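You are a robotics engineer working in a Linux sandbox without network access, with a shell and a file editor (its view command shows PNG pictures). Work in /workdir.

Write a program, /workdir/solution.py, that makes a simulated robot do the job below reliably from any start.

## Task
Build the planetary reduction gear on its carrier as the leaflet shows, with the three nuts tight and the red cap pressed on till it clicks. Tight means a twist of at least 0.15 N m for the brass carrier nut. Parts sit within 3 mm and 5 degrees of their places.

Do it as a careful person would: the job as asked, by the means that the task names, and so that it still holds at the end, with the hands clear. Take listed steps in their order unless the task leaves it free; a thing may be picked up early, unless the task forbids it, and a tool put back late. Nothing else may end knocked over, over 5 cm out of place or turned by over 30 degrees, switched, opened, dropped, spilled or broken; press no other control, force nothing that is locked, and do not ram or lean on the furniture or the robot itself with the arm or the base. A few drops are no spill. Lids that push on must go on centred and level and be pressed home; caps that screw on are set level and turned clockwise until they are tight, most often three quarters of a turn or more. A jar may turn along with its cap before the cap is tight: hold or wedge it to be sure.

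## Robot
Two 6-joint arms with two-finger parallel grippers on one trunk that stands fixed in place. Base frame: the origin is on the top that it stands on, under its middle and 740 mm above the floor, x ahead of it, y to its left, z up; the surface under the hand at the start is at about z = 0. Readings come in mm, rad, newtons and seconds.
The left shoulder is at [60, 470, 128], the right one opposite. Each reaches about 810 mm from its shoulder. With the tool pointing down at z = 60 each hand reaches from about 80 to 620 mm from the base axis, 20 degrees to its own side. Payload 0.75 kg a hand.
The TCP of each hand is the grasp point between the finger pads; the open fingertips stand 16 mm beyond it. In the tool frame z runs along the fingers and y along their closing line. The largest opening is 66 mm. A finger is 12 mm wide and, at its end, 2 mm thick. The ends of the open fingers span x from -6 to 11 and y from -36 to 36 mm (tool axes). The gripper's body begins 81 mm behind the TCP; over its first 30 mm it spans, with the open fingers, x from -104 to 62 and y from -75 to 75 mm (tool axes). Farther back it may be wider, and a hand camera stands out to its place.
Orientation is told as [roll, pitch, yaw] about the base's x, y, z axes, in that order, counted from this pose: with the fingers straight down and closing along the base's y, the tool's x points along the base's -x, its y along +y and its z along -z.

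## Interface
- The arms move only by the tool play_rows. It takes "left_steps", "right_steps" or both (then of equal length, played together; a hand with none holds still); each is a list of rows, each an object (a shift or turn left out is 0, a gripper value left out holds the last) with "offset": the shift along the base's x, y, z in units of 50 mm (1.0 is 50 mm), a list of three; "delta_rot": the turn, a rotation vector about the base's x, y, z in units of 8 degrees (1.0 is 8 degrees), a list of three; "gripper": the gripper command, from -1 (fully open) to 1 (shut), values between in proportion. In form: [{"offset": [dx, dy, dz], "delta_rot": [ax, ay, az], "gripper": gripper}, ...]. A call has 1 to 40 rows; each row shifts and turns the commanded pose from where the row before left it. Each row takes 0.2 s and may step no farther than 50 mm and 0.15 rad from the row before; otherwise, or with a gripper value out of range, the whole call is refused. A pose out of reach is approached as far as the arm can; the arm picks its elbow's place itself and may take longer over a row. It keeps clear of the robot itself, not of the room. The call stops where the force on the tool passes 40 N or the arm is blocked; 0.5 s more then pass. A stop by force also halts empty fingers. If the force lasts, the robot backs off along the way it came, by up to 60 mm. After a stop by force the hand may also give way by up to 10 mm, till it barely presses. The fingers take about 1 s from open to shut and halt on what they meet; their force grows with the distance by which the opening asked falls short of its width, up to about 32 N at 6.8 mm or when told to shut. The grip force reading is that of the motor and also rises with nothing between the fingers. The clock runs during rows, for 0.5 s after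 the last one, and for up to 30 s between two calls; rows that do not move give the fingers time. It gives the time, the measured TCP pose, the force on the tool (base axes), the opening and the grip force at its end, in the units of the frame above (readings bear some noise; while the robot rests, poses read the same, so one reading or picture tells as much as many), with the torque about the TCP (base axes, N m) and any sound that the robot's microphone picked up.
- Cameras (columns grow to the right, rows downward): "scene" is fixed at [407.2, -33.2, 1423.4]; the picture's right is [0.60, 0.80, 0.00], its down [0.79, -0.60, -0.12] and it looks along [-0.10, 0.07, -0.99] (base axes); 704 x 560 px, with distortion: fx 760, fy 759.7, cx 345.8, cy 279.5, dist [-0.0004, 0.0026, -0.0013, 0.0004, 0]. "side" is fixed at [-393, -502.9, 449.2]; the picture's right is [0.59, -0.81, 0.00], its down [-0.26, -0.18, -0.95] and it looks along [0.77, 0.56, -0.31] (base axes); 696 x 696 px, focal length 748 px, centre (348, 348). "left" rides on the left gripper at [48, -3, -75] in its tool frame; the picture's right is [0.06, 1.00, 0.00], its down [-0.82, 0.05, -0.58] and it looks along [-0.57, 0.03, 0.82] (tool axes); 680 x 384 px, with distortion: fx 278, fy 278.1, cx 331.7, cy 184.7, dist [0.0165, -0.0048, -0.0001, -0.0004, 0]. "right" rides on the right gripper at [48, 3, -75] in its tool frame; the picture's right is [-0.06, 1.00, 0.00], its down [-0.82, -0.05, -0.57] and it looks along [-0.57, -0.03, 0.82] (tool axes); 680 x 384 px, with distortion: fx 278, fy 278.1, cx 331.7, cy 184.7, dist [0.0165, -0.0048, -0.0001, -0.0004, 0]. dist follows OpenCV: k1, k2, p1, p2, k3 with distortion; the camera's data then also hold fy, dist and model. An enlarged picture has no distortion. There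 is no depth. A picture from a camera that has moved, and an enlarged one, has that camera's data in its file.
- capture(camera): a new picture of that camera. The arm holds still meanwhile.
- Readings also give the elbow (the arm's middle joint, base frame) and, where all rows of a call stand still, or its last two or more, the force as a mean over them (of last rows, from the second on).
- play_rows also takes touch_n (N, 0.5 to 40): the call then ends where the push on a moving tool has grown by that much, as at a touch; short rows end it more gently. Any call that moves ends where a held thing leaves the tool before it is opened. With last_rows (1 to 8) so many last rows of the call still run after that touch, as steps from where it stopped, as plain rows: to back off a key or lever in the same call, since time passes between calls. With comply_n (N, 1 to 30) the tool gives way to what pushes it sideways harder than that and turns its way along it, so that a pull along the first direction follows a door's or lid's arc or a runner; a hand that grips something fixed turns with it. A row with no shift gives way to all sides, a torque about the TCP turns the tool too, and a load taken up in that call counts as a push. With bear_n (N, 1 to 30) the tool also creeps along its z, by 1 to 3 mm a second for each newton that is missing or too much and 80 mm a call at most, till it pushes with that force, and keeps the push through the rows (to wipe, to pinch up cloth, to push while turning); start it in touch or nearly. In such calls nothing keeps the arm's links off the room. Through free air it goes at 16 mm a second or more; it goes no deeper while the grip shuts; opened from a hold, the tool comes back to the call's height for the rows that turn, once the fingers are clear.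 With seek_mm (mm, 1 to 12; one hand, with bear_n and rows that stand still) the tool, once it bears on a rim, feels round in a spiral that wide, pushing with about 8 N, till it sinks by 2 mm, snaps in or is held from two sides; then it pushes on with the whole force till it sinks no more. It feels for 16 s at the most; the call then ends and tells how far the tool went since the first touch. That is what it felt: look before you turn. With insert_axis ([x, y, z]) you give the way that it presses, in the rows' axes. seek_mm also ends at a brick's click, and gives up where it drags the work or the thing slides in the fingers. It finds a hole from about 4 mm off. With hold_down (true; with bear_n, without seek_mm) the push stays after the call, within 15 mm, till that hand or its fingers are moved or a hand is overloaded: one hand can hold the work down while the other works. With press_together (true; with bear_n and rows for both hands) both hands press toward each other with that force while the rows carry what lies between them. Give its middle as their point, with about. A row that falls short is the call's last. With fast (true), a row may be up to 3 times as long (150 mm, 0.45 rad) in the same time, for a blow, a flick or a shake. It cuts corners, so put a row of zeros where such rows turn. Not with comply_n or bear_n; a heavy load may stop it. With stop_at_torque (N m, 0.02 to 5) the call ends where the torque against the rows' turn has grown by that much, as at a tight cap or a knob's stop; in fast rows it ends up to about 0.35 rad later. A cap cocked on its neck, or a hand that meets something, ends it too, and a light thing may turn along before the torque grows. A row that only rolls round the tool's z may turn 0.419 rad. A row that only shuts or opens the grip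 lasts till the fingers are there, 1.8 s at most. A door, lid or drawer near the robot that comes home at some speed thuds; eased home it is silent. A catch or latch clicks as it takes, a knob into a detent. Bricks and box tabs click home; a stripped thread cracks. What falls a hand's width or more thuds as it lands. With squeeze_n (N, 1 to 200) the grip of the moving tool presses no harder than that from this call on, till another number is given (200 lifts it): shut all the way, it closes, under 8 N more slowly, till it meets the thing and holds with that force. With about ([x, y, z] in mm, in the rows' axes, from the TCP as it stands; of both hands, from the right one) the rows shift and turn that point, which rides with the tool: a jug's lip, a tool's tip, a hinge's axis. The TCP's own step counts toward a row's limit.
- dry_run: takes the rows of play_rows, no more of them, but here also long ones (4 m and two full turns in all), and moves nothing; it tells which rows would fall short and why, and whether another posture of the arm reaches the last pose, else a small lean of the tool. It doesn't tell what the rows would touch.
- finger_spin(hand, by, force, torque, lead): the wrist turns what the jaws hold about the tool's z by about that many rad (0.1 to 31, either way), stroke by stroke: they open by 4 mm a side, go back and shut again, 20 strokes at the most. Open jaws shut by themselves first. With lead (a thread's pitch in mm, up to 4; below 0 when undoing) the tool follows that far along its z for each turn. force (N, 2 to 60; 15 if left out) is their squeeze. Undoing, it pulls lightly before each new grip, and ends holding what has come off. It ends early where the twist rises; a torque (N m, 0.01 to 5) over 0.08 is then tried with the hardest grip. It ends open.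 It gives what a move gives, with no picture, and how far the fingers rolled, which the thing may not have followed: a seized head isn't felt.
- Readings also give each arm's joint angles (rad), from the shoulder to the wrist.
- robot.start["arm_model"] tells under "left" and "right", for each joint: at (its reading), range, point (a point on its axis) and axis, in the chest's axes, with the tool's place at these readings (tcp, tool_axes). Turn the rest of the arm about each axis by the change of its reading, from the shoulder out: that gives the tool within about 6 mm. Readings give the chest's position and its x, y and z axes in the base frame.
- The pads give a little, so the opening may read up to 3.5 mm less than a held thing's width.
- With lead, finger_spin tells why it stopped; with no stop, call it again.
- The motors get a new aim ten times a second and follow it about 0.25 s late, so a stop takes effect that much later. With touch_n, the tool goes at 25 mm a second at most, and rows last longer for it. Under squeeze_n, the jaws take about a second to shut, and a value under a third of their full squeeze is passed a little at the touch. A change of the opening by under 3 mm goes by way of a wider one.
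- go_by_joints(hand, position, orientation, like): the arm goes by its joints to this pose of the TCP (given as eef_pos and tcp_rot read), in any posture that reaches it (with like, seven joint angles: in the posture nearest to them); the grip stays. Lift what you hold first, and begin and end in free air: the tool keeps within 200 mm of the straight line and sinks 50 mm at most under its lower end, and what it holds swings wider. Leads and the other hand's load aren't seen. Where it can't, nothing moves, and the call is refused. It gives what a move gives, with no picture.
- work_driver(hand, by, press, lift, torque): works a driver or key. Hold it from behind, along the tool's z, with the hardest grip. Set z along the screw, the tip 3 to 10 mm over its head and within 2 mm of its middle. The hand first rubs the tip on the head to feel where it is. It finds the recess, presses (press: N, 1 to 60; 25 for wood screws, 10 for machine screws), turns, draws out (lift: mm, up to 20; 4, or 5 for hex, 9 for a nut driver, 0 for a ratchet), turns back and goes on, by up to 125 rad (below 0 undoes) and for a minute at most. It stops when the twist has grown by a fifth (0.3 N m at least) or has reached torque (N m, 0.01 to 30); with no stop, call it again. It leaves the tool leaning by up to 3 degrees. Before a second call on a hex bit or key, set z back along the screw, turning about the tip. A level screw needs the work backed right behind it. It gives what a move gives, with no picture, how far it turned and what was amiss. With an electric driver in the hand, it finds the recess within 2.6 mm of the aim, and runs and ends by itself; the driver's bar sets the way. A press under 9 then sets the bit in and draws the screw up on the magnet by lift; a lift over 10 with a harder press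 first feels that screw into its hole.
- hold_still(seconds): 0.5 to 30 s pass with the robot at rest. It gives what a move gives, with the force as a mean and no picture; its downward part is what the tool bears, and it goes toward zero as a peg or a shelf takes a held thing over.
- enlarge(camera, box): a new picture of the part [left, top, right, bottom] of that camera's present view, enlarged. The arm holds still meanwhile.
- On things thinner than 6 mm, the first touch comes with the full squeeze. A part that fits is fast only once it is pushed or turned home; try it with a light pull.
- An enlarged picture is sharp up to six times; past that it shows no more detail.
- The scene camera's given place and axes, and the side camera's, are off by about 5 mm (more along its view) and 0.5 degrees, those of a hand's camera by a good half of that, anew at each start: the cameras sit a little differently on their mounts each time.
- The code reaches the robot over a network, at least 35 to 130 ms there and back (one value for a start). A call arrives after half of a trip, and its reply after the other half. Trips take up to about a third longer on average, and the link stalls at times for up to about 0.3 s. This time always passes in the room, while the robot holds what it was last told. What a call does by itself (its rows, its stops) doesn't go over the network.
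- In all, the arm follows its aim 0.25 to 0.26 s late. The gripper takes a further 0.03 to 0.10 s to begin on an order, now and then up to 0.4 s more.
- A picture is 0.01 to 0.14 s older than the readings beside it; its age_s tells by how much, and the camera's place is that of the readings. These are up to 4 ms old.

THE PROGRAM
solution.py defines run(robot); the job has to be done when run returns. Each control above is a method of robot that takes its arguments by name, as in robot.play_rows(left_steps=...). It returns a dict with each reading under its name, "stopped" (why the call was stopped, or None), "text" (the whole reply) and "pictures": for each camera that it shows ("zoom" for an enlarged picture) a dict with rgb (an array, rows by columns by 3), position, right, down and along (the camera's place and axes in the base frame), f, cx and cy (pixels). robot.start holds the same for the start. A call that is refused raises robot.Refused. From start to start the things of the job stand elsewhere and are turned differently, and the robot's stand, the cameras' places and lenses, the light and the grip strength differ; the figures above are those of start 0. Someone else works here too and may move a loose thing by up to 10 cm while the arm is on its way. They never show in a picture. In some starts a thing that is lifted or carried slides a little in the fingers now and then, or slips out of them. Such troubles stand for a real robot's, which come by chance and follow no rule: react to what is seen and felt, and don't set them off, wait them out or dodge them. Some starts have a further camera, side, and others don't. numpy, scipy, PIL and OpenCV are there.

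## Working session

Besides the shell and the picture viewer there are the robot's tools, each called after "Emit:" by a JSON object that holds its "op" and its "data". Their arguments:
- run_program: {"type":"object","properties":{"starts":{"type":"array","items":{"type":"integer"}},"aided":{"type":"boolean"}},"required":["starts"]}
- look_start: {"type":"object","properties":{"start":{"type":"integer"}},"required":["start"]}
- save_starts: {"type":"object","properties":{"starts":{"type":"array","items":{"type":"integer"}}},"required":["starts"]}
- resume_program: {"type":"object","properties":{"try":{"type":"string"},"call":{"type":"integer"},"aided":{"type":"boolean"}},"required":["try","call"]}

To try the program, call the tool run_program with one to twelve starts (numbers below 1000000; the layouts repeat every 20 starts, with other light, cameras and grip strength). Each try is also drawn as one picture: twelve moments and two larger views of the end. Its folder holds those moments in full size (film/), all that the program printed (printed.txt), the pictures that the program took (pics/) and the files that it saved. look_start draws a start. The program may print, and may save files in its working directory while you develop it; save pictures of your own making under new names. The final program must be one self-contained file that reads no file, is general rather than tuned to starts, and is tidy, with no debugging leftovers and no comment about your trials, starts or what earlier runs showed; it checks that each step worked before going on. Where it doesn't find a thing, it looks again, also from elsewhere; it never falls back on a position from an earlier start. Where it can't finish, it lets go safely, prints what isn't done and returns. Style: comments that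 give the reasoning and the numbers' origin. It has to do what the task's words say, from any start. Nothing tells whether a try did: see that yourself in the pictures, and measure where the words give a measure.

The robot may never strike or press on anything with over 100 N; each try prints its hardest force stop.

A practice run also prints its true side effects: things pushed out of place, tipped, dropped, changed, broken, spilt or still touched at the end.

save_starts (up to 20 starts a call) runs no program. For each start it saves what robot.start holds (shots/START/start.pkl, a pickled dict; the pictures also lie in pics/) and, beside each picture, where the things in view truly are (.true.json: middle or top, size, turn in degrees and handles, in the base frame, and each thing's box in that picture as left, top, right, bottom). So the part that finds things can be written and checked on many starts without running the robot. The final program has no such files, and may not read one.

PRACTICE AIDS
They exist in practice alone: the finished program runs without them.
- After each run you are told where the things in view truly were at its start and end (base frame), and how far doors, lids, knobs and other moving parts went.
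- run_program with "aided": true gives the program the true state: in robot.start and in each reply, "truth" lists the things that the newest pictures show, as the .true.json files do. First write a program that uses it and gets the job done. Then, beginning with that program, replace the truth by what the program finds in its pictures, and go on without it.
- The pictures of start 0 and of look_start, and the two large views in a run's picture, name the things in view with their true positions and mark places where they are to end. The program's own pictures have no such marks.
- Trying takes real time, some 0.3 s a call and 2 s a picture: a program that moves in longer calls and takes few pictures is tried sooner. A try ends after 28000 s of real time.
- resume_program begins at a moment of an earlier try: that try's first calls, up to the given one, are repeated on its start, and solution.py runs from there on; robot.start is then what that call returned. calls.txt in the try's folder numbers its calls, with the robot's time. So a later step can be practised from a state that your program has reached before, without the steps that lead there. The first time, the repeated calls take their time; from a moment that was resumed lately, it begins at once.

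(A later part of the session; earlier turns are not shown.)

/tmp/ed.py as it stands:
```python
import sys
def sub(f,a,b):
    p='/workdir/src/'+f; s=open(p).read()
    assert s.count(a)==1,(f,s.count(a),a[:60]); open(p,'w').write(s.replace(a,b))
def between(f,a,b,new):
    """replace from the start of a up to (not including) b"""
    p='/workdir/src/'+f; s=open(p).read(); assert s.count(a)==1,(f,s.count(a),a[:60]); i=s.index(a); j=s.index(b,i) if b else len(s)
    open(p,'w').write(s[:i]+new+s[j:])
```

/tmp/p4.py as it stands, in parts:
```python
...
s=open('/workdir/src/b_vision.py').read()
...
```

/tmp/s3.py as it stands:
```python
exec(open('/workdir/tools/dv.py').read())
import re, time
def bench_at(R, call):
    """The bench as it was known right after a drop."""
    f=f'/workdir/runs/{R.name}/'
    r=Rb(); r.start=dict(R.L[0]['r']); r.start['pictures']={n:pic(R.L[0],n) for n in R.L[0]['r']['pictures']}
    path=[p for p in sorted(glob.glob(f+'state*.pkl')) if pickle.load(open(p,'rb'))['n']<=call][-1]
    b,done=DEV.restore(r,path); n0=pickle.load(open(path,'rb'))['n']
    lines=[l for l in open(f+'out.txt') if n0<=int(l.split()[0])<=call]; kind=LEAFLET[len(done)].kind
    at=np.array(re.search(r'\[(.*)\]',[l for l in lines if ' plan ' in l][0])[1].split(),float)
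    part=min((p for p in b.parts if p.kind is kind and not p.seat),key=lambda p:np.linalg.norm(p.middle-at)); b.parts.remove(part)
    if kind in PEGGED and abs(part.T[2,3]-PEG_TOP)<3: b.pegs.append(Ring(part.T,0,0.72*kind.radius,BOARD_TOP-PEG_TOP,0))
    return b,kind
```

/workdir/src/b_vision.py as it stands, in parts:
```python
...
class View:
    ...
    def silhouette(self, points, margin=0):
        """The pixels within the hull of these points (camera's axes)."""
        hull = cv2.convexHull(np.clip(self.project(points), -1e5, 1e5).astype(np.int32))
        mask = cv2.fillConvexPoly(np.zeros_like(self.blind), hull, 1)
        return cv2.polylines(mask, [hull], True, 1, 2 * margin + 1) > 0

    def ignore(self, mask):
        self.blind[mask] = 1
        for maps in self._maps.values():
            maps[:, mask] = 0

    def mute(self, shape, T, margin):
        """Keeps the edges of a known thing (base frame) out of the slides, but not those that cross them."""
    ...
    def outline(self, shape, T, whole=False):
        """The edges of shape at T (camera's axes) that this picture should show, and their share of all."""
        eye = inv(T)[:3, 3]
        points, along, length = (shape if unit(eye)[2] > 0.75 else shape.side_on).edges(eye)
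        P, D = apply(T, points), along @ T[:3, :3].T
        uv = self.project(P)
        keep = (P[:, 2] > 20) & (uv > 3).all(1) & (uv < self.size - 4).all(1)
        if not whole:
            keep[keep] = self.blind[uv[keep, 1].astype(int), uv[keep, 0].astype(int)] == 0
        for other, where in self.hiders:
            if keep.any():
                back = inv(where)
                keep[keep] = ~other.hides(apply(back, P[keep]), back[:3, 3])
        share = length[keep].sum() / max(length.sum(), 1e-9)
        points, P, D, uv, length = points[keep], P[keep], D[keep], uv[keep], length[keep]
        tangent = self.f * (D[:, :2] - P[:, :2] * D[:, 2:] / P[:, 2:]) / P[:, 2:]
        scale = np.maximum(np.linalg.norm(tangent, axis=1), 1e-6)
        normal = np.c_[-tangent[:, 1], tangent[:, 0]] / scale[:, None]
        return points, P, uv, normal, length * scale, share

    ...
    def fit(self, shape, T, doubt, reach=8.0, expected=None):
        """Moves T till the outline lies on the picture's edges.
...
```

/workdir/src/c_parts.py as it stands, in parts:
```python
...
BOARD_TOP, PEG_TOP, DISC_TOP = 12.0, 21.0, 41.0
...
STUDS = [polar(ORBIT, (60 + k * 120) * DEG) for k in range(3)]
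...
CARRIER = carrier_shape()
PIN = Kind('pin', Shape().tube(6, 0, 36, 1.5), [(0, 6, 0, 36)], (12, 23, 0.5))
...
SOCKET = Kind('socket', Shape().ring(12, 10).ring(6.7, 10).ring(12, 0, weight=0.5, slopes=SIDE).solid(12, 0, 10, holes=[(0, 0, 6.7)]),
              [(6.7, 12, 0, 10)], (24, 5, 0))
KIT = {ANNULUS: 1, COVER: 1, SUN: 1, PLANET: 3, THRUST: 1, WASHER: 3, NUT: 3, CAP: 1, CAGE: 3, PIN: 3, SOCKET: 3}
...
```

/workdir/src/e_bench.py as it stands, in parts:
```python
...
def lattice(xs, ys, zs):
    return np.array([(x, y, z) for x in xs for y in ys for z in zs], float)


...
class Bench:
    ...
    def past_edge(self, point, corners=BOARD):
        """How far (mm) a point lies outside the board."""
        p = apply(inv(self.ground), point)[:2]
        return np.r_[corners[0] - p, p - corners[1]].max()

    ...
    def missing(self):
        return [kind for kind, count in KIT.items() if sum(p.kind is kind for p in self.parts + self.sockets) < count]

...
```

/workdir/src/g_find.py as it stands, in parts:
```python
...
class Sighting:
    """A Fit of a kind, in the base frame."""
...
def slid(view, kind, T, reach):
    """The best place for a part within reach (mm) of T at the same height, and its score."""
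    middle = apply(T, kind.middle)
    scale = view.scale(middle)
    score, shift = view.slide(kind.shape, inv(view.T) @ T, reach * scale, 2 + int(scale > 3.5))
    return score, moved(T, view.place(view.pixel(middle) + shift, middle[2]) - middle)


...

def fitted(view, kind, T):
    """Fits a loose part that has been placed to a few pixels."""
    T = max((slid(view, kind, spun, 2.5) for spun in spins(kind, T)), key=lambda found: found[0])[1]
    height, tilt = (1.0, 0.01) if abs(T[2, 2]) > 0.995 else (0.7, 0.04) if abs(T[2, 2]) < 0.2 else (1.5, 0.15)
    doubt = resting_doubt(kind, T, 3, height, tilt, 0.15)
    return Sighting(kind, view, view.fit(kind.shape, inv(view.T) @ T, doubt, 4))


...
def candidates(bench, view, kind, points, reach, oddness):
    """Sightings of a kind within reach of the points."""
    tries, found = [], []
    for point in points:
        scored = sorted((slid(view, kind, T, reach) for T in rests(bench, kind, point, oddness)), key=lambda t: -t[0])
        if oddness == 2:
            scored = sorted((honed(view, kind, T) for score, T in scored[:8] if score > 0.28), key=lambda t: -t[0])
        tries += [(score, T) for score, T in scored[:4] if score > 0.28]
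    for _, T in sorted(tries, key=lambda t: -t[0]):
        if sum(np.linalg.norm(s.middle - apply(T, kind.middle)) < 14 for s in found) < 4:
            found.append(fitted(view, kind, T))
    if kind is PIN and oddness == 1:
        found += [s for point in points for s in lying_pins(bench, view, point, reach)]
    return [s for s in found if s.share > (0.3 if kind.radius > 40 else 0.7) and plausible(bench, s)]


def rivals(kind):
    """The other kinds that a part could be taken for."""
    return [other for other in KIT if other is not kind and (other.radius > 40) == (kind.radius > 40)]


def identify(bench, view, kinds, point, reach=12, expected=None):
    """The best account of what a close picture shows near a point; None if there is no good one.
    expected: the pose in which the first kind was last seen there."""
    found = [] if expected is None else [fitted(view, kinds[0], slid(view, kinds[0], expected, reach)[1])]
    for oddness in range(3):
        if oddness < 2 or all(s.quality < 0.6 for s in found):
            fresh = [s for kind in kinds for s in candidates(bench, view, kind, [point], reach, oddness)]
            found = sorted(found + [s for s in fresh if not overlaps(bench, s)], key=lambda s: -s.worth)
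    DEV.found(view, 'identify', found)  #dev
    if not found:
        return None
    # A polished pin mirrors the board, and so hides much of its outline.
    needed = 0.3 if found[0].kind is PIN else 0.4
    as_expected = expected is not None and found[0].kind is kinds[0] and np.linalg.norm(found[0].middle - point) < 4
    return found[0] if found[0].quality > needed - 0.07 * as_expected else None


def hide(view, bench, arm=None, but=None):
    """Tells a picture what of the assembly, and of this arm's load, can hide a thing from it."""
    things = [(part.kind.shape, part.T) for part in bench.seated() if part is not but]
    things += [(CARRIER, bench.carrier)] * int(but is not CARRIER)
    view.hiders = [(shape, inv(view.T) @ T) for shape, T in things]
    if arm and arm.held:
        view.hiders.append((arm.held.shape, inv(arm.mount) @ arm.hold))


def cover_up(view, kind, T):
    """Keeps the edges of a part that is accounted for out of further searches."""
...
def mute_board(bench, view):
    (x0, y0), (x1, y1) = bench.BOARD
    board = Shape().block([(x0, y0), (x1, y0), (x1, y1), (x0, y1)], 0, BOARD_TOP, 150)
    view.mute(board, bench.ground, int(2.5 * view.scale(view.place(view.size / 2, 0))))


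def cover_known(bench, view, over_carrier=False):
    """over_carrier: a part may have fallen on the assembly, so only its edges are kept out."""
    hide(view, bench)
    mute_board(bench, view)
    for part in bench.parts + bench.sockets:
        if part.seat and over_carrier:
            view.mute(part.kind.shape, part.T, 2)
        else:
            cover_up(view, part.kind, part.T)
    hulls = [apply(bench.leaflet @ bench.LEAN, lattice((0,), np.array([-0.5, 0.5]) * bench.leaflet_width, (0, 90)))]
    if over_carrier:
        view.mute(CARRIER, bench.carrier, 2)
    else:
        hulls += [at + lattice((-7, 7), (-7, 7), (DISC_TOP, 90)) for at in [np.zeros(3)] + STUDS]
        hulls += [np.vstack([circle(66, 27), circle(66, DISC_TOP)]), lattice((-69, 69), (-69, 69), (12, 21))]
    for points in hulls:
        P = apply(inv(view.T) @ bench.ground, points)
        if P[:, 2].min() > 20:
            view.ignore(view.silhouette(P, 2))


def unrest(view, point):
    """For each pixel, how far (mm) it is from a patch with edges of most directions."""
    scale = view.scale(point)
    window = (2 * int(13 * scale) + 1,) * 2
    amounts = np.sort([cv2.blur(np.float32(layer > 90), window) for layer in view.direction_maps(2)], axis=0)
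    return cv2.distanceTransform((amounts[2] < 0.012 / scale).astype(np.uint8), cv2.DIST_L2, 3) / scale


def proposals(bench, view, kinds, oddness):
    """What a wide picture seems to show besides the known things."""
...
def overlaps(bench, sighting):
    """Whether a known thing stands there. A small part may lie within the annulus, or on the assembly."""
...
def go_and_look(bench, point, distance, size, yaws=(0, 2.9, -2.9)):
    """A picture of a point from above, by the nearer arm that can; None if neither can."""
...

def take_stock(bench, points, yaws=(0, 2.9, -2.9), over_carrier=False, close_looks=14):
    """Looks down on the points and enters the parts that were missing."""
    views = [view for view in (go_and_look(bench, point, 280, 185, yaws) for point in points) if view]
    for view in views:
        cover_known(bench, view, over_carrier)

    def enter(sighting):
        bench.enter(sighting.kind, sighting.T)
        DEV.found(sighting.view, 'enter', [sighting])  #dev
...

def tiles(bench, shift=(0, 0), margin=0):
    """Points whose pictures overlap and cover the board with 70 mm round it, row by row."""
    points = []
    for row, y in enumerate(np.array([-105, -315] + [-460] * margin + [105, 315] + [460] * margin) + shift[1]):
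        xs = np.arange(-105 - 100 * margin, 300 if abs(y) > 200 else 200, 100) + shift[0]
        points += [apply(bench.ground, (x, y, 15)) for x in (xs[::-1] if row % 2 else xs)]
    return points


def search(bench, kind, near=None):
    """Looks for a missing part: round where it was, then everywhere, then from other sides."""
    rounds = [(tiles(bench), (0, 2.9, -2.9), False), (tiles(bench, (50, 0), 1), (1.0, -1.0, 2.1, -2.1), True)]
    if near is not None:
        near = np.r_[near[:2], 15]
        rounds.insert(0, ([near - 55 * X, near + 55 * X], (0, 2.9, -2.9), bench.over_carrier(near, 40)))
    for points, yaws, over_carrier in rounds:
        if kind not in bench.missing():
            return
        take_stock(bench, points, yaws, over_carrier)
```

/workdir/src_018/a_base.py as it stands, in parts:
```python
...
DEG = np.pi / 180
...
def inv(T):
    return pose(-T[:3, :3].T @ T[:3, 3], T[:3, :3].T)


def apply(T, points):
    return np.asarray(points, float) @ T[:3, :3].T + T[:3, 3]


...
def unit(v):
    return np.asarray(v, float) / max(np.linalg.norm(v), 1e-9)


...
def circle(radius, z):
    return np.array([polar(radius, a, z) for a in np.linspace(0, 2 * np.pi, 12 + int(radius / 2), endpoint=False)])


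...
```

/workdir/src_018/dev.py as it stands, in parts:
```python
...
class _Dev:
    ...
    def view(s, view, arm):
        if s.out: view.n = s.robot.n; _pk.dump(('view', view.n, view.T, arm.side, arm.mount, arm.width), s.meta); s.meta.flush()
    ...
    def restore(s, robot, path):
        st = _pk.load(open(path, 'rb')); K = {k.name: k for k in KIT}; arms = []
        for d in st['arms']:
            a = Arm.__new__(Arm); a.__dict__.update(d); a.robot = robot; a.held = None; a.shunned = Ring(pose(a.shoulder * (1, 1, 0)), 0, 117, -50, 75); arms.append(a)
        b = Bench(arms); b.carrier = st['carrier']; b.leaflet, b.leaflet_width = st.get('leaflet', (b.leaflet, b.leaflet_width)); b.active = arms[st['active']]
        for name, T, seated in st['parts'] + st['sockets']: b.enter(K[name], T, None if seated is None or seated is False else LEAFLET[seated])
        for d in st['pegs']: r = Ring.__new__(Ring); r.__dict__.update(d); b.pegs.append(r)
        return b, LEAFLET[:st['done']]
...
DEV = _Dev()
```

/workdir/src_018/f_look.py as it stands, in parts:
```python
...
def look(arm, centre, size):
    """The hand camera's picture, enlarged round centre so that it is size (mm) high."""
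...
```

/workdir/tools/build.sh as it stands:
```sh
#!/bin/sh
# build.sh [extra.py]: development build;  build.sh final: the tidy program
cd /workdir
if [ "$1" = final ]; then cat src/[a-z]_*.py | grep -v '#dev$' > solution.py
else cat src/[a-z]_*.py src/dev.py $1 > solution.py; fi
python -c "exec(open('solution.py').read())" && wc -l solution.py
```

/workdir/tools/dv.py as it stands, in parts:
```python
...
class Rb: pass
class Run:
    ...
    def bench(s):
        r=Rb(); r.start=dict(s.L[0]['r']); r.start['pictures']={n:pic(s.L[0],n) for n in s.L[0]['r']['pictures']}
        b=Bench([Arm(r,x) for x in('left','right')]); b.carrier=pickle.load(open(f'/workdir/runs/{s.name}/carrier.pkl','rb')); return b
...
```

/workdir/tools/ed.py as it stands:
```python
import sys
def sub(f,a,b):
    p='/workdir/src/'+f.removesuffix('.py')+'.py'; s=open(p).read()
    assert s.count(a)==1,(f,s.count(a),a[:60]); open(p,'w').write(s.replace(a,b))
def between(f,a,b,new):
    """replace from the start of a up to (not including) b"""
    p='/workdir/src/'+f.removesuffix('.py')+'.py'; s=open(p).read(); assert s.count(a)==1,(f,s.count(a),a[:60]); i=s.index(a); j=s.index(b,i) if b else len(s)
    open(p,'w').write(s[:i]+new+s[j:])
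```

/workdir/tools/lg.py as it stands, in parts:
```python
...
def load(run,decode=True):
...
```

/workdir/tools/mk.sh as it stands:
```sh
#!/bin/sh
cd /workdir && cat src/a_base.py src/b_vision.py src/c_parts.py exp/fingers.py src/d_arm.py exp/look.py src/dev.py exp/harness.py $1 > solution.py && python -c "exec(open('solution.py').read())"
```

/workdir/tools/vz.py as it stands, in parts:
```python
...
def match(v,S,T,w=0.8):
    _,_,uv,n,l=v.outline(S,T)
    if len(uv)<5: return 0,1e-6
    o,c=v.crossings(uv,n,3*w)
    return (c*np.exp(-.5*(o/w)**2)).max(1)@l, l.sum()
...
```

```bash
cd /workdir; cat > /tmp/r1.py <<'EOF'
exec(open('/tmp/s3.py').read())
K={k.name:k for k in KIT}
def bench_n(R,n):
    f=f'/workdir/runs/{R.name}/'
    r=Rb(); r.start=dict(R.L[0]['r']); r.start['pictures']={c:pic(R.L[0],c) for c in R.L[0]['r']['pictures']}
    paths=sorted(glob.glob(f+'state*.pkl')); ok=[p for p in paths if pickle.load(open(p,'rb'))['n']<=n] or paths[:1]
    return DEV.restore(r,ok[-1])[0]
for name in sys.argv[1:]:
    R=Run(name); last={}
    for l in open(f'/workdir/runs/{name}/out.txt'):
        m=re.match(r'\d+ identify v(\d+) ([a-z ]+?) \[(.*?)\] t(\d+) q([\d.]+) s([\d.]+) w([-\d.]+)',l)
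        if m: last[int(m[1])]=(K[m[2]],np.array(m[3].split(),float),int(m[4]),float(m[5]),float(m[7]))
    for n,(kind,at,t,q,w) in last.items():
        if q>=0.62: continue
        b=bench_n(R,n); v=R.view(n)
        b.parts=[p for p in b.parts if p.seat or np.linalg.norm((p.middle-at)[:2])>14]
        hide(v,b); t0=time.time()
        f01=[s for o in (0,1) for k in [kind]+rivals(kind) for s in candidates(b,v,k,[at],12,o) if not overlaps(b,s)]
        f2=[s for k in [kind]+rivals(kind) for s in candidates(b,v,k,[at],12,2) if not overlaps(b,s)]
        d=lambda L: ' '.join('%s d%.1f t%d q%.2f w%.1f'%(s.kind.name,np.linalg.norm(s.middle-at),math.acos(np.clip(s.T[2,2],-1,1))/DEG,s.quality,s.worth) for s in sorted(L,key=lambda s:-s.worth)[:1])
        print(name,n,'old %s t%d q%.2f w%.1f'%(kind.name,t,q,w),'| 01:',d(f01),'| 2:',d(f2),'%.0fs'%(time.time()-t0),flush=True)
EOF
(python /tmp/r1.py 017_start41 017_start45 017_start47 017_start51 017_start54 017_start56 017_start59 017_start84 > /tmp/r1a.txt 2>&1 &) ; python /tmp/r1.py 018_start60 018_start66 018_start68 018_start69 018_start70 018_start73 018_start75 018_start77 018_start78 > /tmp/r1b.txt 2>&1; sleep 20; cat /tmp/r1a.txt /tmp/r1b.txt | cut -c5- | head -150
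```

```text
start41 156 old pin t93 q0.51 w2.9 | 01: pin d1.9 t90 q0.46 w2.4 | 2: pin d2.1 t89 q0.47 w2.5 3s
start41 189 old pin t0 q0.59 w3.5 | 01: pin d0.1 t0 q0.58 w3.5 | 2: pin d1.6 t3 q0.52 w2.8 3s
start41 651 old nut t0 q0.51 w3.3 | 01: nut d0.1 t0 q0.50 w3.1 | 2: nut d0.4 t0 q0.49 w2.9 9s
start41 708 old nut t0 q0.57 w4.0 | 01: nut d0.1 t0 q0.55 w3.7 | 2: nut d0.1 t0 q0.56 w3.8 14s
start45 93 old pin t89 q0.19 w-0.7 | 01: pin d1.4 t90 q0.19 w-0.7 | 2: pin d6.4 t65 q0.23 w-0.3 7s
start45 98 old pin t1 q0.54 w3.1 | 01: pin d1.2 t0 q0.48 w2.5 | 2: pin d2.7 t2 q0.55 w3.1 5s
start45 518 old nut t0 q0.60 w4.3 | 01: nut d0.1 t0 q0.58 w4.1 | 2: nut d0.1 t1 q0.59 w4.2 8s
start47 90 old nut t95 q0.60 w4.1 | 01: nut d0.0 t95 q0.59 w3.9 | 2: nut d0.4 t95 q0.29 w0.5 6s
start47 96 old pin t0 q0.44 w2.0 | 01: pin d0.1 t0 q0.44 w2.0 | 2: pin d3.5 t8 q0.37 w1.2 3s
start47 113 old pin t0 q0.42 w1.9 | 01: pin d0.1 t0 q0.41 w1.8 | 2: pin d0.9 t2 q0.43 w1.9 4s
start47 132 old pin t0 q0.55 w3.0 | 01: pin d0.1 t0 q0.52 w2.7 | 2: pin d0.9 t2 q0.48 w2.3 3s
start47 153 old thrust ring t0 q0.51 w5.0 | 01: thrust ring d0.0 t0 q0.50 w4.9 | 2: thrust ring d0.2 t0 q0.51 w5.0 4s
start47 228 old cage t0 q0.50 w4.0 | 01: cage d0.0 t0 q0.49 w3.8 | 2: cage d0.1 t0 q0.48 w3.7 5s
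start47 265 old cage t0 q0.56 w5.0 | 01: cage d0.1 t0 q0.55 w4.9 | 2: cage d0.1 t0 q0.55 w4.8 7s
start47 285 old sun t0 q0.58 w7.7 | 01: sun d0.1 t0 q0.58 w7.6 | 2: sun d0.2 t0 q0.57 w7.5 6s
start47 306 old planet t0 q0.60 w6.2 | 01: planet d0.1 t0 q0.60 w6.1 | 2: planet d0.2 t0 q0.60 w6.1 6s
start47 347 old planet t0 q0.46 w3.7 | 01: planet d0.4 t0 q0.46 w3.6 | 2: planet d0.6 t0 q0.46 w3.6 10s
start47 415 old nut t0 q0.43 w2.2 | 01: nut d0.1 t0 q0.42 w2.1 | 2: nut d1.5 t3 q0.43 w2.3 9s
start47 544 old nut t95 q0.59 w3.9 | 01: nut d1.3 t98 q0.49 w2.8 | 2: cage d4.1 t78 q0.27 w0.3 15s
start47 560 old nut t95 q0.55 w3.6 | 01: nut d0.1 t96 q0.53 w3.4 | 2: nut d0.2 t96 q0.53 w3.4 9s
start47 564 old nut t96 q0.54 w3.6 | 01: nut d0.2 t96 q0.53 w3.4 | 2: nut d0.3 t96 q0.54 w3.5 9s
start51 99 old nut t90 q0.54 w3.4 | 01: nut d1.0 t95 q0.59 w3.3 | 2: nut d1.0 t81 q0.56 w3.9 4s
start51 166 old pin t89 q0.49 w2.7 | 01: pin d0.1 t89 q0.48 w2.5 | 2: pin d0.2 t89 q0.48 w2.6 3s
start51 648 old nut t96 q0.55 w3.6 | 01: nut d0.1 t96 q0.54 w3.4 | 2: nut d0.9 t96 q0.52 w3.1 9s
start54 96 old pin t89 q0.40 w1.6 | 01: pin d0.1 t89 q0.41 w1.8 | 2: pin d0.5 t90 q0.27 w0.2 4s
start54 103 old pin t1 q0.51 w2.7 | 01: pin d0.1 t1 q0.50 w2.6 | 2: pin d0.2 t1 q0.50 w2.6 4s
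start54 106 old pin t0 q0.56 w3.2 | 01: pin d0.1 t0 q0.56 w3.2 | 2: pin d1.1 t2 q0.56 w3.2 4s
start54 108 old cap t0 q0.57 w3.6 | 01: cap d0.5 t0 q0.61 w5.1 | 2: cap d0.5 t1 q0.61 w5.0 6s
start54 112 old pin t1 q0.51 w2.6 | 01: pin d0.1 t1 q0.51 w2.6 | 2: pin d4.0 t11 q0.56 w2.8 3s
start54 134 old pin t0 q0.59 w3.8 | 01: pin d0.1 t0 q0.59 w3.7 | 2: pin d0.6 t2 q0.55 w3.3 3s
start54 150 old pin t0 q0.55 w3.2 | 01: pin d0.1 t0 q0.55 w3.2 | 2: pin d3.3 t6 q0.53 w2.9 3s
start54 192 old pin t0 q0.39 w1.5 | 01: pin d0.0 t0 q0.38 w1.4 | 2: pin d2.5 t3 q0.35 w1.1 3s
start54 211 old thrust ring t0 q0.59 w6.6 | 01: thrust ring d0.2 t0 q0.58 w6.4 | 2: thrust ring d0.1 t0 q0.59 w6.6 4s
start54 298 old cage t0 q0.53 w4.4 | 01: cage d0.1 t0 q0.51 w4.1 | 2: cage d0.1 t0 q0.51 w4.2 6s
start54 364 old sun t0 q0.56 w7.3 | 01: sun d0.1 t0 q0.56 w7.3 | 2: sun d0.0 t0 q0.57 w7.4 5s
start54 672 old nut t0 q0.48 w2.9 | 01: nut d0.1 t0 q0.47 w2.8 | 2: nut d1.4 t3 q0.46 w2.6 10s
start54 749 old cap t0 q0.50 w2.8 | 01: cap d0.4 t0 q0.55 w4.2 | 2: cap d0.5 t1 q0.56 w4.3 14s
start56 85 old planet t26 q0.60 w6.1 | 01: planet d0.9 t27 q0.53 w5.0 | 2: pin d5.3 t30 q0.26 w0.1 6s
start56 97 old nut t0 q0.34 w1.1 | 01: nut d0.1 t0 q0.34 w1.1 | 2: nut d1.3 t2 q0.35 w1.2 3s
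start56 101 old pin t1 q0.54 w3.1 | 01: pin d0.0 t1 q0.54 w3.0 | 2: pin d4.7 t10 q0.43 w1.8 3s
start56 342 old washer t0 q0.54 w5.0 | 01: washer d0.2 t0 q0.52 w4.7 | 2: washer d0.0 t0 q0.53 w4.7 5s
start56 468 old planet t30 q0.61 w5.7 | 01: planet d3.7 t23 q0.26 w0.2 | 2: planet d1.6 t28 q0.30 w0.8 10s
start56 477 old pin t90 q0.15 w-1.1 | 01: pin d13.4 t92 q0.14 w-1.2 | 2: nut d24.7 t119 q0.24 w-0.1 10s
start56 679 old nut t0 q0.60 w4.4 | 01: nut d0.0 t0 q0.59 w4.2 | 2: nut d0.2 t1 q0.60 w4.3 9s
start56 689 old nut t0 q0.60 w4.3 | 01: nut d0.0 t0 q0.58 w4.1 | 2: nut d1.5 t3 q0.57 w4.0 8s
start56 750 old nut t96 q0.47 w2.6 | 01: nut d0.1 t96 q0.47 w2.6 | 2: nut d0.4 t95 q0.45 w2.4 9s
start56 826 old cap t0 q0.49 w2.7 | 01: cap d3.6 t0 q0.48 w3.2 | 2: cap d3.7 t1 q0.46 w2.9 9s
start59 87 old pin t90 q0.52 w3.0 | 01: pin d0.1 t90 q0.52 w3.0 | 2: pin d1.0 t89 q0.38 w1.5 4s
start59 91 old pin t0 q0.55 w3.2 | 01: pin d0.1 t0 q0.54 w3.1 | 2: pin d1.9 t3 q0.47 w2.4 4s
start59 161 old pin t89 q0.39 w1.5 | 01: pin d0.8 t90 q0.39 w1.6 | 2: pin d1.7 t90 q0.28 w0.3 3s
start59 294 old cage t0 q0.59 w5.4 | 01: cage d0.0 t0 q0.58 w5.3 | 2: cage d0.1 t1 q0.59 w5.5 6s
start84 94 old nut t95 q0.52 w3.2 | 01: nut d0.5 t96 q0.57 w3.8 | 2: nut d0.5 t96 q0.53 w3.3 4s
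start84 116 old pin t0 q0.53 w3.0 | 01: pin d0.0 t0 q0.51 w2.9 | 2: pin d0.5 t0 q0.52 w3.0 3s
start84 240 old cage t0 q0.02 w-3.6 | 01:  | 2:  3s
start84 352 old planet t20 q0.60 w5.9 | 01: planet d0.1 t20 q0.60 w5.8 | 2: nut d5.7 t8 q0.26 w0.2 7s
start84 520 old nut t0 q0.55 w3.7 | 01: nut d0.0 t0 q0.53 w3.5 | 2: nut d0.2 t0 q0.54 w3.6 9s
start84 623 old nut t97 q0.57 w3.5 | 01: nut d0.5 t97 q0.52 w2.9 | 2: nut d0.1 t97 q0.57 w3.4 8s
start84 638 old nut t0 q0.56 w3.8 | 01: nut d0.1 t0 q0.54 w3.6 | 2: washer d1.7 t37 q0.26 w0.2 9s
start60 92 old pin t0 q0.60 w3.7 | 01: pin d0.1 t0 q0.60 w3.6 | 2: pin d0.1 t0 q0.63 w3.9 4s
start60 95 old cage t90 q0.57 w4.2 | 01: cage d0.0 t90 q0.55 w3.9 | 2: cage d0.2 t89 q0.55 w3.9 4s
start60 115 old pin t0 q0.57 w3.5 | 01: pin d0.1 t0 q0.56 w3.3 | 2: pin d0.6 t0 q0.54 w3.1 3s
start60 149 old pin t1 q0.57 w3.3 | 01: pin d0.1 t1 q0.57 w3.3 | 2: pin d1.8 t2 q0.54 w3.0 4s
start60 655 old pin t85 q0.20 w-0.6 | 01: pin d0.1 t85 q0.19 w-0.6 | 2: pin d2.3 t82 q0.21 w-0.5 14s
start60 664 old nut t0 q0.56 w3.9 | 01: nut d0.1 t0 q0.54 w3.7 | 2: nut d1.9 t3 q0.54 w3.6 9s
start66 95 old planet t31 q0.51 w4.2 | 01: planet d2.2 t31 q0.45 w4.0 | 2: planet d2.2 t31 q0.46 w4.2 5s
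start66 98 old pin t89 q0.57 w3.5 | 01: pin d0.1 t89 q0.57 w3.5 | 2: pin d0.4 t87 q0.49 w2.6 4s
start66 121 old pin t0 q0.59 w3.7 | 01: pin d0.1 t0 q0.58 w3.5 | 2: pin d0.7 t1 q0.57 w3.4 3s
start66 139 old pin t89 q0.52 w3.0 | 01: pin d1.8 t90 q0.48 w2.5 | 2: pin d0.1 t90 q0.37 w1.3 4s
start66 439 old cover t0 q0.59 w9.8 | 01: cover d0.0 t0 q0.57 w9.4 | 2: cover d0.1 t0 q0.58 w9.7 1s
start66 521 old nut t0 q0.48 w2.9 | 01: nut d0.1 t0 q0.48 w2.8 | 2: nut d1.0 t2 q0.45 w2.4 8s
start66 595 old nut t0 q0.49 w3.0 | 01: nut d0.1 t0 q0.49 w2.9 | 2: nut d0.2 t0 q0.48 w2.9 9s
start68 95 old pin t0 q0.58 w3.4 | 01: pin d0.0 t0 q0.56 w3.3 | 2: pin d1.8 t2 q0.52 w2.8 4s
start68 97 old pin t0 q0.58 w3.5 | 01: pin d0.1 t0 q0.59 w3.5 | 2: pin d0.2 t0 q0.59 w3.6 4s
start68 139 old pin t0 q0.57 w3.4 | 01: pin d0.0 t0 q0.56 w3.3 | 2: pin d0.1 t0 q0.56 w3.3 3s
start68 371 old planet t0 q0.61 w6.3 | 01: planet d0.0 t0 q0.61 w6.2 | 2: planet d0.9 t0 q0.61 w6.3 11s
start68 576 old nut t0 q0.50 w3.1 | 01: nut d0.1 t0 q0.50 w3.1 | 2: nut d0.2 t1 q0.49 w3.0 14s
start68 649 old cap t0 q0.60 w5.0 | 01: cap d0.1 t0 q0.59 w4.8 | 2: cap d0.2 t1 q0.57 w4.5 15s
start69 93 old planet t24 q0.53 w4.5 | 01: planet d0.6 t24 q0.53 w4.6 | 2: planet d0.3 t24 q0.52 w4.5 6s
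start69 101 old pin t89 q0.55 w3.3 | 01: pin d1.8 t89 q0.51 w2.8 | 2: pin d1.7 t89 q0.51 w2.8 4s
start69 104 old pin t0 q0.60 w3.7 | 01: pin d0.1 t0 q0.59 w3.6 | 2: pin d3.4 t7 q0.51 w2.6 6s
start69 110 old pin t0 q0.55 w3.0 | 01: pin d0.2 t0 q0.53 w2.8 | 2: pin d1.1 t3 q0.51 w2.6 5s
start69 145 old pin t89 q0.26 w0.1 | 01: pin d0.1 t89 q0.25 w0.0 | 2: nut d6.8 t90 q0.25 w0.0 4s
start69 159 old pin t0 q0.61 w3.8 | 01: pin d0.1 t0 q0.60 w3.6 | 2: pin d2.3 t4 q0.59 w3.5 3s
start69 178 old pin t90 q0.29 w0.4 | 01: pin d1.4 t90 q0.24 w-0.1 | 2: pin d1.8 t89 q0.24 w-0.1 3s
start69 183 old pin t94 q0.50 w2.8 | 01: pin d1.6 t90 q0.46 w2.3 | 2: pin d0.7 t85 q0.49 w2.6 3s
start69 212 old pin t1 q0.60 w3.7 | 01: pin d0.0 t1 q0.59 w3.6 | 2: pin d1.0 t3 q0.49 w2.5 3s
start69 310 old cage t0 q0.60 w5.7 | 01: cage d0.0 t0 q0.60 w5.6 | 2: cage d0.1 t0 q0.59 w5.5 6s
start69 331 old cage t0 q0.56 w4.9 | 01: cage d0.0 t0 q0.55 w4.8 | 2: cage d0.0 t0 q0.53 w4.5 8s
start69 394 old planet t0 q0.56 w5.5 | 01: planet d0.0 t0 q0.58 w5.7 | 2:  9s
start70 101 old planet t0 q0.55 w5.2 | 01: planet d0.1 t0 q0.55 w5.2 | 2: planet d0.2 t0 q0.54 w5.1 3s
start70 108 old pin t1 q0.41 w1.7 | 01: pin d0.1 t1 q0.41 w1.7 | 2: pin d0.4 t1 q0.39 w1.4 6s
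start70 110 old pin t90 q0.07 w-1.9 | 01: cage d13.3 t88 q0.20 w-0.6 | 2: nut d12.3 t92 q0.24 w-0.1 8s
start70 113 old pin t0 q0.50 w2.6 | 01: pin d0.1 t0 q0.48 w2.4 | 2: pin d2.2 t4 q0.44 w1.9 6s
start70 116 old pin t0 q0.60 w3.6 | 01: pin d0.0 t0 q0.59 w3.5 | 2: pin d4.7 t12 q0.32 w0.7 6s
start70 119 old pin t0 q0.44 w2.0 | 01: pin d0.1 t0 q0.43 w1.9 | 2: pin d2.5 t5 q0.42 w1.7 6s
start70 136 old pin t0 q0.41 w1.7 | 01: pin d0.2 t0 q0.41 w1.6 | 2: pin d1.2 t3 q0.43 w1.8 4s
start70 154 old pin t1 q0.51 w2.7 | 01: pin d0.0 t1 q0.51 w2.6 | 2: pin d3.4 t8 q0.54 w2.7 5s
start70 169 old pin t0 q0.46 w2.2 | 01: pin d0.2 t0 q0.44 w2.1 | 2: pin d0.6 t1 q0.49 w2.5 3s
start70 188 old thrust ring t0 q0.56 w6.0 | 01: thrust ring d0.2 t0 q0.55 w5.8 | 2: thrust ring d0.1 t0 q0.55 w5.9 4s
start70 244 old washer t0 q0.61 w6.0 | 01: washer d0.1 t0 q0.60 w5.8 | 2: washer d1.0 t1 q0.59 w5.8 4s
start70 265 old cage t0 q0.59 w5.4 | 01: cage d0.1 t0 q0.59 w5.5 | 2: cage d0.2 t1 q0.60 w5.7 5s
start70 365 old planet t0 q0.59 w5.9 | 01: planet d0.0 t0 q0.59 w5.8 | 2: planet d0.4 t0 q0.58 w5.6 6s
start70 622 old nut t0 q0.53 w3.5 | 01: nut d0.1 t0 q0.52 w3.3 | 2: nut d0.1 t0 q0.52 w3.3 13s
start70 695 old cap t0 q0.61 w5.1 | 01: cap d0.1 t0 q0.60 w5.0 | 2: cap d0.1 t0 q0.59 w4.8 9s
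start73 338 old planet t0 q0.01 w-4.2 | 01: cage d13.6 t89 q0.13 w-1.4 | 2: cage d20.4 t95 q0.20 w-0.7 4s
start73 460 old nut t0 q0.49 w3.0 | 01: nut d0.1 t0 q0.48 w2.9 | 2: nut d1.3 t2 q0.53 w3.5 9s
start75 99 old pin t1 q0.57 w3.3 | 01: pin d0.0 t0 q0.55 w3.2 | 2: pin d1.1 t1 q0.55 w3.2 4s
start75 101 old pin t0 q0.54 w3.0 | 01: pin d0.1 t0 q0.53 w3.0 | 2: pin d6.6 t20 q0.40 w1.4 3s
start75 120 old pin t0 q0.52 w2.9 | 01: pin d0.1 t0 q0.52 w2.8 | 2: pin d3.3 t5 q0.53 w2.8 3s
start75 153 old pin t0 q0.43 w1.9 | 01: pin d0.0 t0 q0.43 w1.9 | 2: pin d1.1 t2 q0.42 w1.8 3s
start75 172 old thrust ring t0 q0.57 w6.1 | 01: thrust ring d0.0 t0 q0.56 w6.0 | 2: thrust ring d0.2 t0 q0.56 w5.9 4s
start75 227 old washer t0 q0.57 w5.2 | 01: washer d0.2 t0 q0.55 w5.0 | 2: washer d0.1 t0 q0.56 w5.0 5s
start75 370 old planet t0 q0.52 w4.8 | 01: planet d0.1 t0 q0.52 w4.7 | 2: nut d10.2 t141 q0.29 w0.5 9s
start75 617 old nut t0 q0.61 w4.4 | 01: nut d0.2 t0 q0.60 w4.3 | 2: nut d9.1 t144 q0.25 w0.0 9s
start77 89 old cage t87 q0.15 w-1.2 | 01: cage d9.3 t86 q0.20 w-0.6 | 2: planet d18.2 t96 q0.28 w0.5 6s
start77 112 old pin t1 q0.55 w3.1 | 01: pin d0.1 t1 q0.54 w3.0 | 2: pin d2.1 t3 q0.45 w2.0 3s
start77 130 old pin t1 q0.54 w3.2 | 01: pin d0.1 t1 q0.53 w3.1 | 2: pin d3.1 t4 q0.53 w3.0 5s
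start77 145 old pin t1 q0.50 w2.7 | 01: pin d0.1 t1 q0.49 w2.6 | 2: pin d1.9 t2 q0.49 w2.5 3s
start77 181 old pin t1 q0.56 w3.3 | 01: pin d0.1 t1 q0.55 w3.2 | 2: pin d0.5 t3 q0.47 w2.3 3s
start77 278 old cage t0 q0.58 w5.3 | 01: cage d0.0 t0 q0.56 w5.0 | 2: cage d0.0 t0 q0.57 w5.1 5s
start78 120 old pin t0 q0.46 w2.3 | 01: pin d0.1 t0 q0.45 w2.3 | 2: pin d0.4 t2 q0.47 w2.4 4s
start78 138 old pin t0 q0.57 w3.3 | 01: pin d0.3 t0 q0.56 w3.3 | 2: pin d2.5 t5 q0.50 w2.6 5s
start78 347 old planet t0 q0.59 w5.8 | 01: planet d1.4 t0 q0.56 w5.3 | 2: planet d0.1 t0 q0.59 w5.7 9s
start78 590 old nut t0 q0.53 w3.5 | 01: nut d0.1 t0 q0.52 w3.4 | 2: nut d1.6 t3 q0.54 w3.6 9s
start78 659 old cap t0 q0.57 w4.6 | 01: cap d0.1 t0 q0.57 w4.5 | 2: cap d0.1 t0 q0.56 w4.4 9s
```

```bash
cd /workdir; cat > /tmp/r2.py <<'EOF'
exec(open('/tmp/r1.py').read().split('for name in sys.argv')[0])
rows=[]
for f in sorted(glob.glob('/workdir/runs/01[5678]_*/out.txt')):
    name=f.split('/')[-2]; last={}
    for l in open(f):
        m=re.match(r'\d+ identify v(\d+) ([a-z ]+?) \[(.*?)\] t(\d+) q([\d.]+) s([\d.]+) w([-\d.]+)',l)
        if m and m[2] in('planet','sun') and int(m[4])>10 and float(m[5])>0.35: last[int(m[1])]=(K[m[2]],np.array(m[3].split(),float),int(m[4]),float(m[5]),float(m[7]))
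    if not last or not glob.glob(f'/workdir/runs/{name}/log.pkl'): continue
    R=Run(name)
    for n,(kind,at,t,q,w) in last.items():
        v=R.view(n); T=v.T@[m for m in R.marks[n] if 'identify' in m[2]][-1][1]
        eye=unit(inv(inv(v.T)@T)[:3,3])[2]
        out=[]
        keep=kind.shape.side_on
        for sh in (kind.shape,keep):
            kind.shape.side_on=sh; s=fitted(v,kind,T); out.append('q%.2f d%.1f t%d'%(s.quality,np.linalg.norm(s.middle-at),math.acos(s.T[2,2])/DEG))
        kind.shape.side_on=keep
        print(name,n,kind.name,'t%d q%.2f eye%.2f'%(t,q,eye),*out,sep=' | ',flush=True)
EOF
python /tmp/r2.py
```

```text
015_start12 | 100 | planet | t38 q0.53 eye0.74 | q0.52 d0.2 t38 | q0.38 d2.4 t38
015_start12 | 371 | planet | t35 q0.80 eye0.99 | q0.79 d0.1 t35 | q0.79 d0.1 t35
015_start2 | 84 | sun | t23 q0.71 eye0.95 | q0.71 d0.0 t23 | q0.71 d0.0 t23
015_start2 | 91 | planet | t28 q0.53 eye0.84 | q0.52 d0.1 t28 | q0.52 d0.1 t28
015_start2 | 325 | sun | t24 q0.68 eye0.99 | q0.68 d0.0 t24 | q0.68 d0.0 t24
015_start2 | 370 | planet | t27 q0.53 eye0.82 | q0.53 d0.1 t27 | q0.53 d0.1 t27
015_start3 | 84 | planet | t25 q0.82 eye0.88 | q0.82 d0.1 t25 | q0.82 d0.1 t25
015_start3 | 87 | planet | t30 q0.57 eye0.84 | q0.56 d0.3 t30 | q0.56 d0.3 t30
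015_start3 | 94 | planet | t38 q0.67 eye0.63 | q0.66 d0.1 t38 | q0.48 d1.0 t38
015_start3 | 364 | planet | t28 q0.78 eye1.00 | q0.77 d0.1 t28 | q0.77 d0.1 t28
015_start3 | 386 | planet | t24 q0.74 eye1.00 | q0.74 d0.1 t25 | q0.74 d0.1 t25
015_start3 | 408 | planet | t37 q0.69 eye0.95 | q0.68 d0.1 t37 | q0.68 d0.1 t37
016_start26 | 93 | planet | t31 q0.57 eye0.72 | q0.55 d0.1 t31 | q0.41 d1.9 t31
016_start27 | 85 | planet | t32 q0.76 eye0.95 | q0.76 d0.1 t32 | q0.76 d0.1 t32
016_start36 | 106 | planet | t30 q0.86 eye0.96 | q0.85 d0.1 t30 | q0.85 d0.1 t30
016_start38 | 95 | planet | t30 q0.75 eye0.95 | q0.74 d0.1 t30 | q0.74 d0.1 t30
017_start47 | 85 | planet | t32 q0.81 eye0.95 | q0.81 d0.1 t32 | q0.81 d0.1 t32
017_start47 | 327 | planet | t31 q0.72 eye0.81 | q0.71 d0.0 t31 | q0.71 d0.0 t31
017_start56 | 85 | planet | t26 q0.60 eye0.98 | q0.79 d2.3 t30 | q0.79 d2.3 t30
017_start56 | 468 | planet | t30 q0.61 eye0.75 | q0.59 d0.3 t30 | q0.59 d0.3 t30
017_start84 | 85 | planet | t20 q0.80 eye0.99 | q0.81 d0.1 t19 | q0.81 d0.1 t19
017_start84 | 88 | planet | t25 q0.90 eye0.94 | q0.90 d0.0 t25 | q0.90 d0.0 t25
017_start84 | 352 | planet | t20 q0.60 eye0.89 | q0.60 d0.0 t20 | q0.60 d0.0 t20
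017_start84 | 373 | planet | t24 q0.72 eye1.00 | q0.70 d0.1 t24 | q0.70 d0.1 t24
018_start66 | 95 | planet | t31 q0.51 eye0.72 | q0.47 d0.6 t31 | q0.40 d3.0 t31
018_start66 | 372 | planet | t30 q0.79 eye1.00 | q0.78 d0.2 t30 | q0.78 d0.2 t30
018_start69 | 93 | planet | t24 q0.53 eye0.79 | q0.52 d0.3 t24 | q0.52 d0.3 t24
018_start69 | 443 | planet | t24 q0.64 eye1.00 | q0.64 d0.0 t24 | q0.64 d0.0 t24
018_start78 | 94 | planet | t30 q0.81 eye0.96 | q0.81 d0.0 t30 | q0.81 d0.0 t30
018_start78 | 369 | planet | t30 q0.87 eye1.00 | q0.87 d0.0 t30 | q0.87 d0.0 t30
```

```bash
cd /workdir; cat > /tmp/e2.py <<'EOF'
exec(open('/workdir/tools/ed.py').read())
sub('b_vision','unit(eye)[2] > 0.75','unit(eye)[2] > 0.55')
sub('g_find','''def fitted(view, kind, T):
    """Fits a loose part that has been placed to a few pixels."""
''','''def fitted(view, kind, T, handicap=0.0):
    """Fits a loose part that has been placed to a few pixels."""
''')
sub('g_find','''    return Sighting(kind, view, view.fit(kind.shape, inv(view.T) @ T, doubt, 4))
''','''    fit = view.fit(kind.shape, inv(view.T) @ T, doubt, 4)
    fit.quality -= handicap
    return Sighting(kind, view, fit)
''')
sub('g_find','''            found.append(fitted(view, kind, T))
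''','''            found.append(fitted(view, kind, T, 0.06 * (oddness == 2)))  # of so many poses, one matches well by chance
''')
between('g_find','def identify(','def hide(','''def identify(bench, view, kinds, point, expected=None, credit=0.07):
    """The best account of what a close picture shows within 12 mm of a point; None if there is no good one.
    expected: the pose in which the first kind was last seen there; credit: what it counts to see that again."""
    found = [] if expected is None else [fitted(view, kinds[0], slid(view, kinds[0], expected, 12)[1])]
    for oddness in range(3):
        if oddness < 2 or all(s.quality < 0.6 for s in found):
            fresh = [s for kind in kinds for s in candidates(bench, view, kind, [point], 12, oddness)]
            found = sorted(found + [s for s in fresh if not overlaps(bench, s)], key=lambda s: -s.worth)
    DEV.found(view, 'identify', found)  #dev
    if not found:
        return None
    # A polished pin mirrors the board, and so hides much of its outline.
    needed = 0.3 if found[0].kind is PIN else 0.4
    as_expected = expected is not None and found[0].kind is kinds[0] and np.linalg.norm(found[0].middle - point) < 4
    return found[0] if found[0].quality + credit * as_expected > needed else None


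''')
between('g_find','def cover_known(','def unrest(','''def cover_known(bench, view, thorough=False):
    """thorough: a part may have fallen on the assembly or against the leaflet, so only known edges are kept out."""
    hide(view, bench)
    mute_board(bench, view)
    for part in bench.parts + bench.sockets:
        if part.seat and thorough:
            view.mute(part.kind.shape, part.T, 2)
        else:
            cover_up(view, part.kind, part.T)
    if thorough:
        return view.mute(CARRIER, bench.carrier, 2)
    hulls = [apply(bench.leaflet @ bench.LEAN, lattice((0,), np.array([-0.5, 0.5]) * bench.leaflet_width, (0, 90))),
             np.vstack([circle(66, 27), circle(66, DISC_TOP)]), lattice((-69, 69), (-69, 69), (12, 21))]
    for points in hulls + [at + lattice((-7, 7), (-7, 7), (DISC_TOP, 90)) for at in [np.zeros(3)] + STUDS]:
        P = apply(inv(view.T) @ bench.ground, points)
        if P[:, 2].min() > 20:
            view.ignore(view.silhouette(P, 2))


''')
between('g_find','def take_stock(','def tiles(','''def take_stock(bench, points, yaws=(0, 2.9, -2.9), thorough=False, fallen=False):
    """Looks down on the points and enters the parts that were missing. fallen: they may rest at any tilt."""
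    views = [view for view in (go_and_look(bench, point, 280, 185, yaws) for point in points) if view]
    for view in views:
        cover_known(bench, view, thorough)

    def ranked(kinds, *oddnesses):
        found = [s for view in views if kinds for oddness in oddnesses for s in proposals(bench, view, kinds, oddness)]
        return (s for s in sorted(found, key=lambda s: -s.worth) if s.kind in bench.missing() and not overlaps(bench, s))

    def enter(sighting):
        bench.enter(sighting.kind, sighting.T)
        DEV.found(sighting.view, 'enter', [sighting])  #dev
        for view in views:
            cover_up(view, sighting.kind, sighting.T)

    # Large parts go first, as their teeth and holes pass for small ones; then what is plain to see.
    for large in (True, False):
        for s in ranked([kind for kind in bench.missing() if (kind.radius > 40) == large], 0):
            if s.quality > 0.62:
                enter(s)
    # What is left is faint, or lies oddly. The likeliest places get a close look.
    for oddnesses, looks in (((0, 1), 14), ((2,), 6))[:1 + fallen]:
        tried = []
        for s in ranked([kind for kind in bench.missing() if kind is not SOCKET], *oddnesses):
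            if len(tried) < looks and all(np.linalg.norm((s.middle - point)[:2]) > 18 for point in tried):
                tried.append(s.middle)
                DEV.found(s.view, 'doubtful', [s])  #dev
                seen = close_look(bench, s, thorough, 2 in oddnesses)
                if seen and seen.kind in bench.missing():
                    enter(seen)


def close_look(bench, sighting, thorough, fallen):
    """What is truly there, where a wide picture seems to show a part."""
    kind, middle, upright = sighting.kind, sighting.middle, sighting.T[2, 2] > 0.99
    distance = 150 + kind.radius if bench.past_edge(middle) < 80 else 280  # farther out, unknown things stand
    view = go_and_look(bench, middle, distance, 50 + 1.5 * kind.radius)
    if view is None:
        return None
    cover_known(bench, view, thorough)
    return identify(bench, view, [kind] + rivals(kind), middle, sighting.T if upright or fallen else None, 0.07 if upright else -0.04)


''')
sub('g_find','''    for points, yaws, over_carrier in rounds:
        if kind not in bench.missing():
            return
        take_stock(bench, points, yaws, over_carrier)''','''    for points, yaws, thorough in rounds:
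        if kind not in bench.missing():
            return
        take_stock(bench, points, yaws, thorough, fallen=True)''')
EOF
python /tmp/e2.py; grep -n "identify(\|take_stock(\|cover_known(" src/*.py | grep -v "^src/g_find"; tools/build.sh /tmp/x_resume.py
```

```text
src/i_work.py:78:    seen = identify(bench, view, [kind], part.middle, expected=part.T)
src/i_work.py:80:        seen = identify(bench, view, [kind] + rivals(kind), part.middle, expected=part.T)
src/j_job.py:82:    take_stock(bench, tiles(bench))
2503 solution.py
```

```bash
cd /workdir; cat > /tmp/e3.py <<'EOF'
exec(open('/workdir/tools/ed.py').read())
sub('g_find','take_stock(bench, points, yaws, thorough, fallen=True)','take_stock(bench, points, yaws, thorough, fallen=thorough or near is not None)')
EOF
python /tmp/e3.py; tools/build.sh /tmp/x_resume.py; grep -n "FORCED DROP" runs/019_start108/out.txt runs/019_start113/out.txt runs/019_start112/out.txt runs/019_start100/out.txt | cut -c1-120
```

```text
2503 solution.py
runs/019_start108/out.txt:104:161 FORCED DROP pin 24 33 [-39.39 -44.46  39.91] 0.0
runs/019_start113/out.txt:89:136 FORCED DROP pin 5 23 [ 145.11 -188.62   79.44] 0.0
runs/019_start113/out.txt:126:188 FORCED DROP pin 13 19 [-25.3  -42.75  39.63] 0.0
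runs/019_start112/out.txt:64:105 FORCED DROP pin 5 22 [ -73.42 -163.68   79.19] 0.0
runs/019_start112/out.txt:150:323 FORCED DROP pin 30 40 [140.3  200.43  84.84] 0.0
runs/019_start112/out.txt:203:395 FORCED DROP washer 23 24 [39.24  0.9  38.31] 0.0
runs/019_start112/out.txt:227:427 FORCED DROP washer 21 21 [-20.57 -33.53  38.46] 0.0
runs/019_start112/out.txt:256:466 FORCED DROP cage 1 13 [ 39.1  188.87  27.58] 0.0
runs/019_start112/out.txt:281:501 FORCED DROP cage 1 26 [102.93 -40.97  64.27] 0.0
runs/019_start112/out.txt:345:580 FORCED DROP planet 12 18 [39.74  1.44 52.59] 0.0
runs/019_start100/out.txt:81:128 FORCED DROP pin 14 37 [ -11.9  -243.8    35.05] 0.0
runs/019_start100/out.txt:129:202 FORCED DROP pin 21 21 [-19.42 -35.56  39.51] 0.0
runs/019_start100/out.txt:198:296 FORCED DROP washer 5 21 [  33.21 -144.98   77.99] 0.0
runs/019_start100/out.txt:256:372 FORCED DROP cage 2 22 [-61.01 240.46  27.25] 0.0
runs/019_start100/out.txt:285:412 FORCED DROP cage 6 32 [-112.05   86.65   25.6 ] 0.0
runs/019_start100/out.txt:337:486 FORCED DROP planet 18 20 [39.42 -1.23 45.45] 0.0
runs/019_start100/out.txt:352:504 FORCED DROP planet 15 35 [ 44.11 175.73  60.92] 0.0
runs/019_start100/out.txt:386:543 FORCED DROP planet 25 32 [-20.36 -35.2   63.08] 0.0
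```

Emit:
{"op": "resume_program", "data": {"try": "019_start108", "call": 161}}

```text
start 108: the program ran to its end; ended at 409 s after 32 calls; force stops 0; side effects: none; picture: runs/021_start108/film.png
truly, at the start (base frame, mm): planet pin middle [202.0, 50.0, 18.0], turned 101.0 degrees; brass planet washer middle [345.0, -5.0, 23.0], turned -90.0 degrees; needle roller cage middle [500.0, 238.0, 20.0], turned -55.0 degrees; planet gear middle [409.0, 462.0, 20.0], turned 104.0 degrees; planet pin middle [255.0, -148.0, 30.0], turned 103.0 degrees; brass planet washer middle [345.0, -63.0, 23.0], turned -90.0 degrees; needle roller cage middle [205.0, 163.0, 8.0], turned 55.0 degrees; planet gear middle [234.0, 459.0, 20.0], turned 45.0 degrees; planet pin middle [363.0, -177.0, 30.0], turned 169.0 degrees; brass planet washer middle [345.0, -121.0, 23.0], turned -90.0 degrees; needle roller cage middle [291.0, 496.0, 20.0], turned -45.0 degrees; planet gear middle [335.0, 432.0, 20.0], turned 161.0 degrees; copper thrust ring middle [470.0, 85.0, 23.0], turned -90.0 degrees; sun gear middle [198.0, 101.0, 17.0], turned -99.0 degrees; annulus gear middle [447.0, 330.0, 22.0], turned -90.0 degrees; carrier cover middle [453.0, -35.0, 30.0], turned -90.0 degrees
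truly, at the end (base frame, mm): planet pin middle [350.0, 130.0, 50.0], turned -45.0 degrees; brass planet washer middle [345.0, -5.0, 23.0], turned -90.0 degrees; needle roller cage middle [500.0, 238.0, 20.0], turned -55.0 degrees; planet gear middle [409.0, 462.0, 20.0], turned 104.0 degrees; planet pin middle [290.0, 166.0, 50.0], turned 63.0 degrees; brass planet washer middle [345.0, -63.0, 23.0], turned -90.0 degrees; needle roller cage middle [205.0, 163.0, 8.0], turned 55.0 degrees; planet gear middle [234.0, 459.0, 20.0], turned 45.0 degrees; planet pin middle [290.0, 95.0, 50.0], turned -151.0 degrees; brass planet washer middle [345.0, -121.0, 23.0], turned -90.0 degrees; needle roller cage middle [291.0, 496.0, 20.0], turned -45.0 degrees; planet gear middle [335.0, 432.0, 20.0], turned 161.0 degrees; copper thrust ring middle [470.0, 85.0, 23.0], turned -90.0 degrees; sun gear middle [197.0, 101.0, 17.0], turned -103.0 degrees; annulus gear middle [447.0, 330.0, 22.0], turned -90.0 degrees; carrier cover middle [453.0, -35.0, 30.0], turned -90.0 degrees
done
calls 193 clock 409.3 wall 173
```

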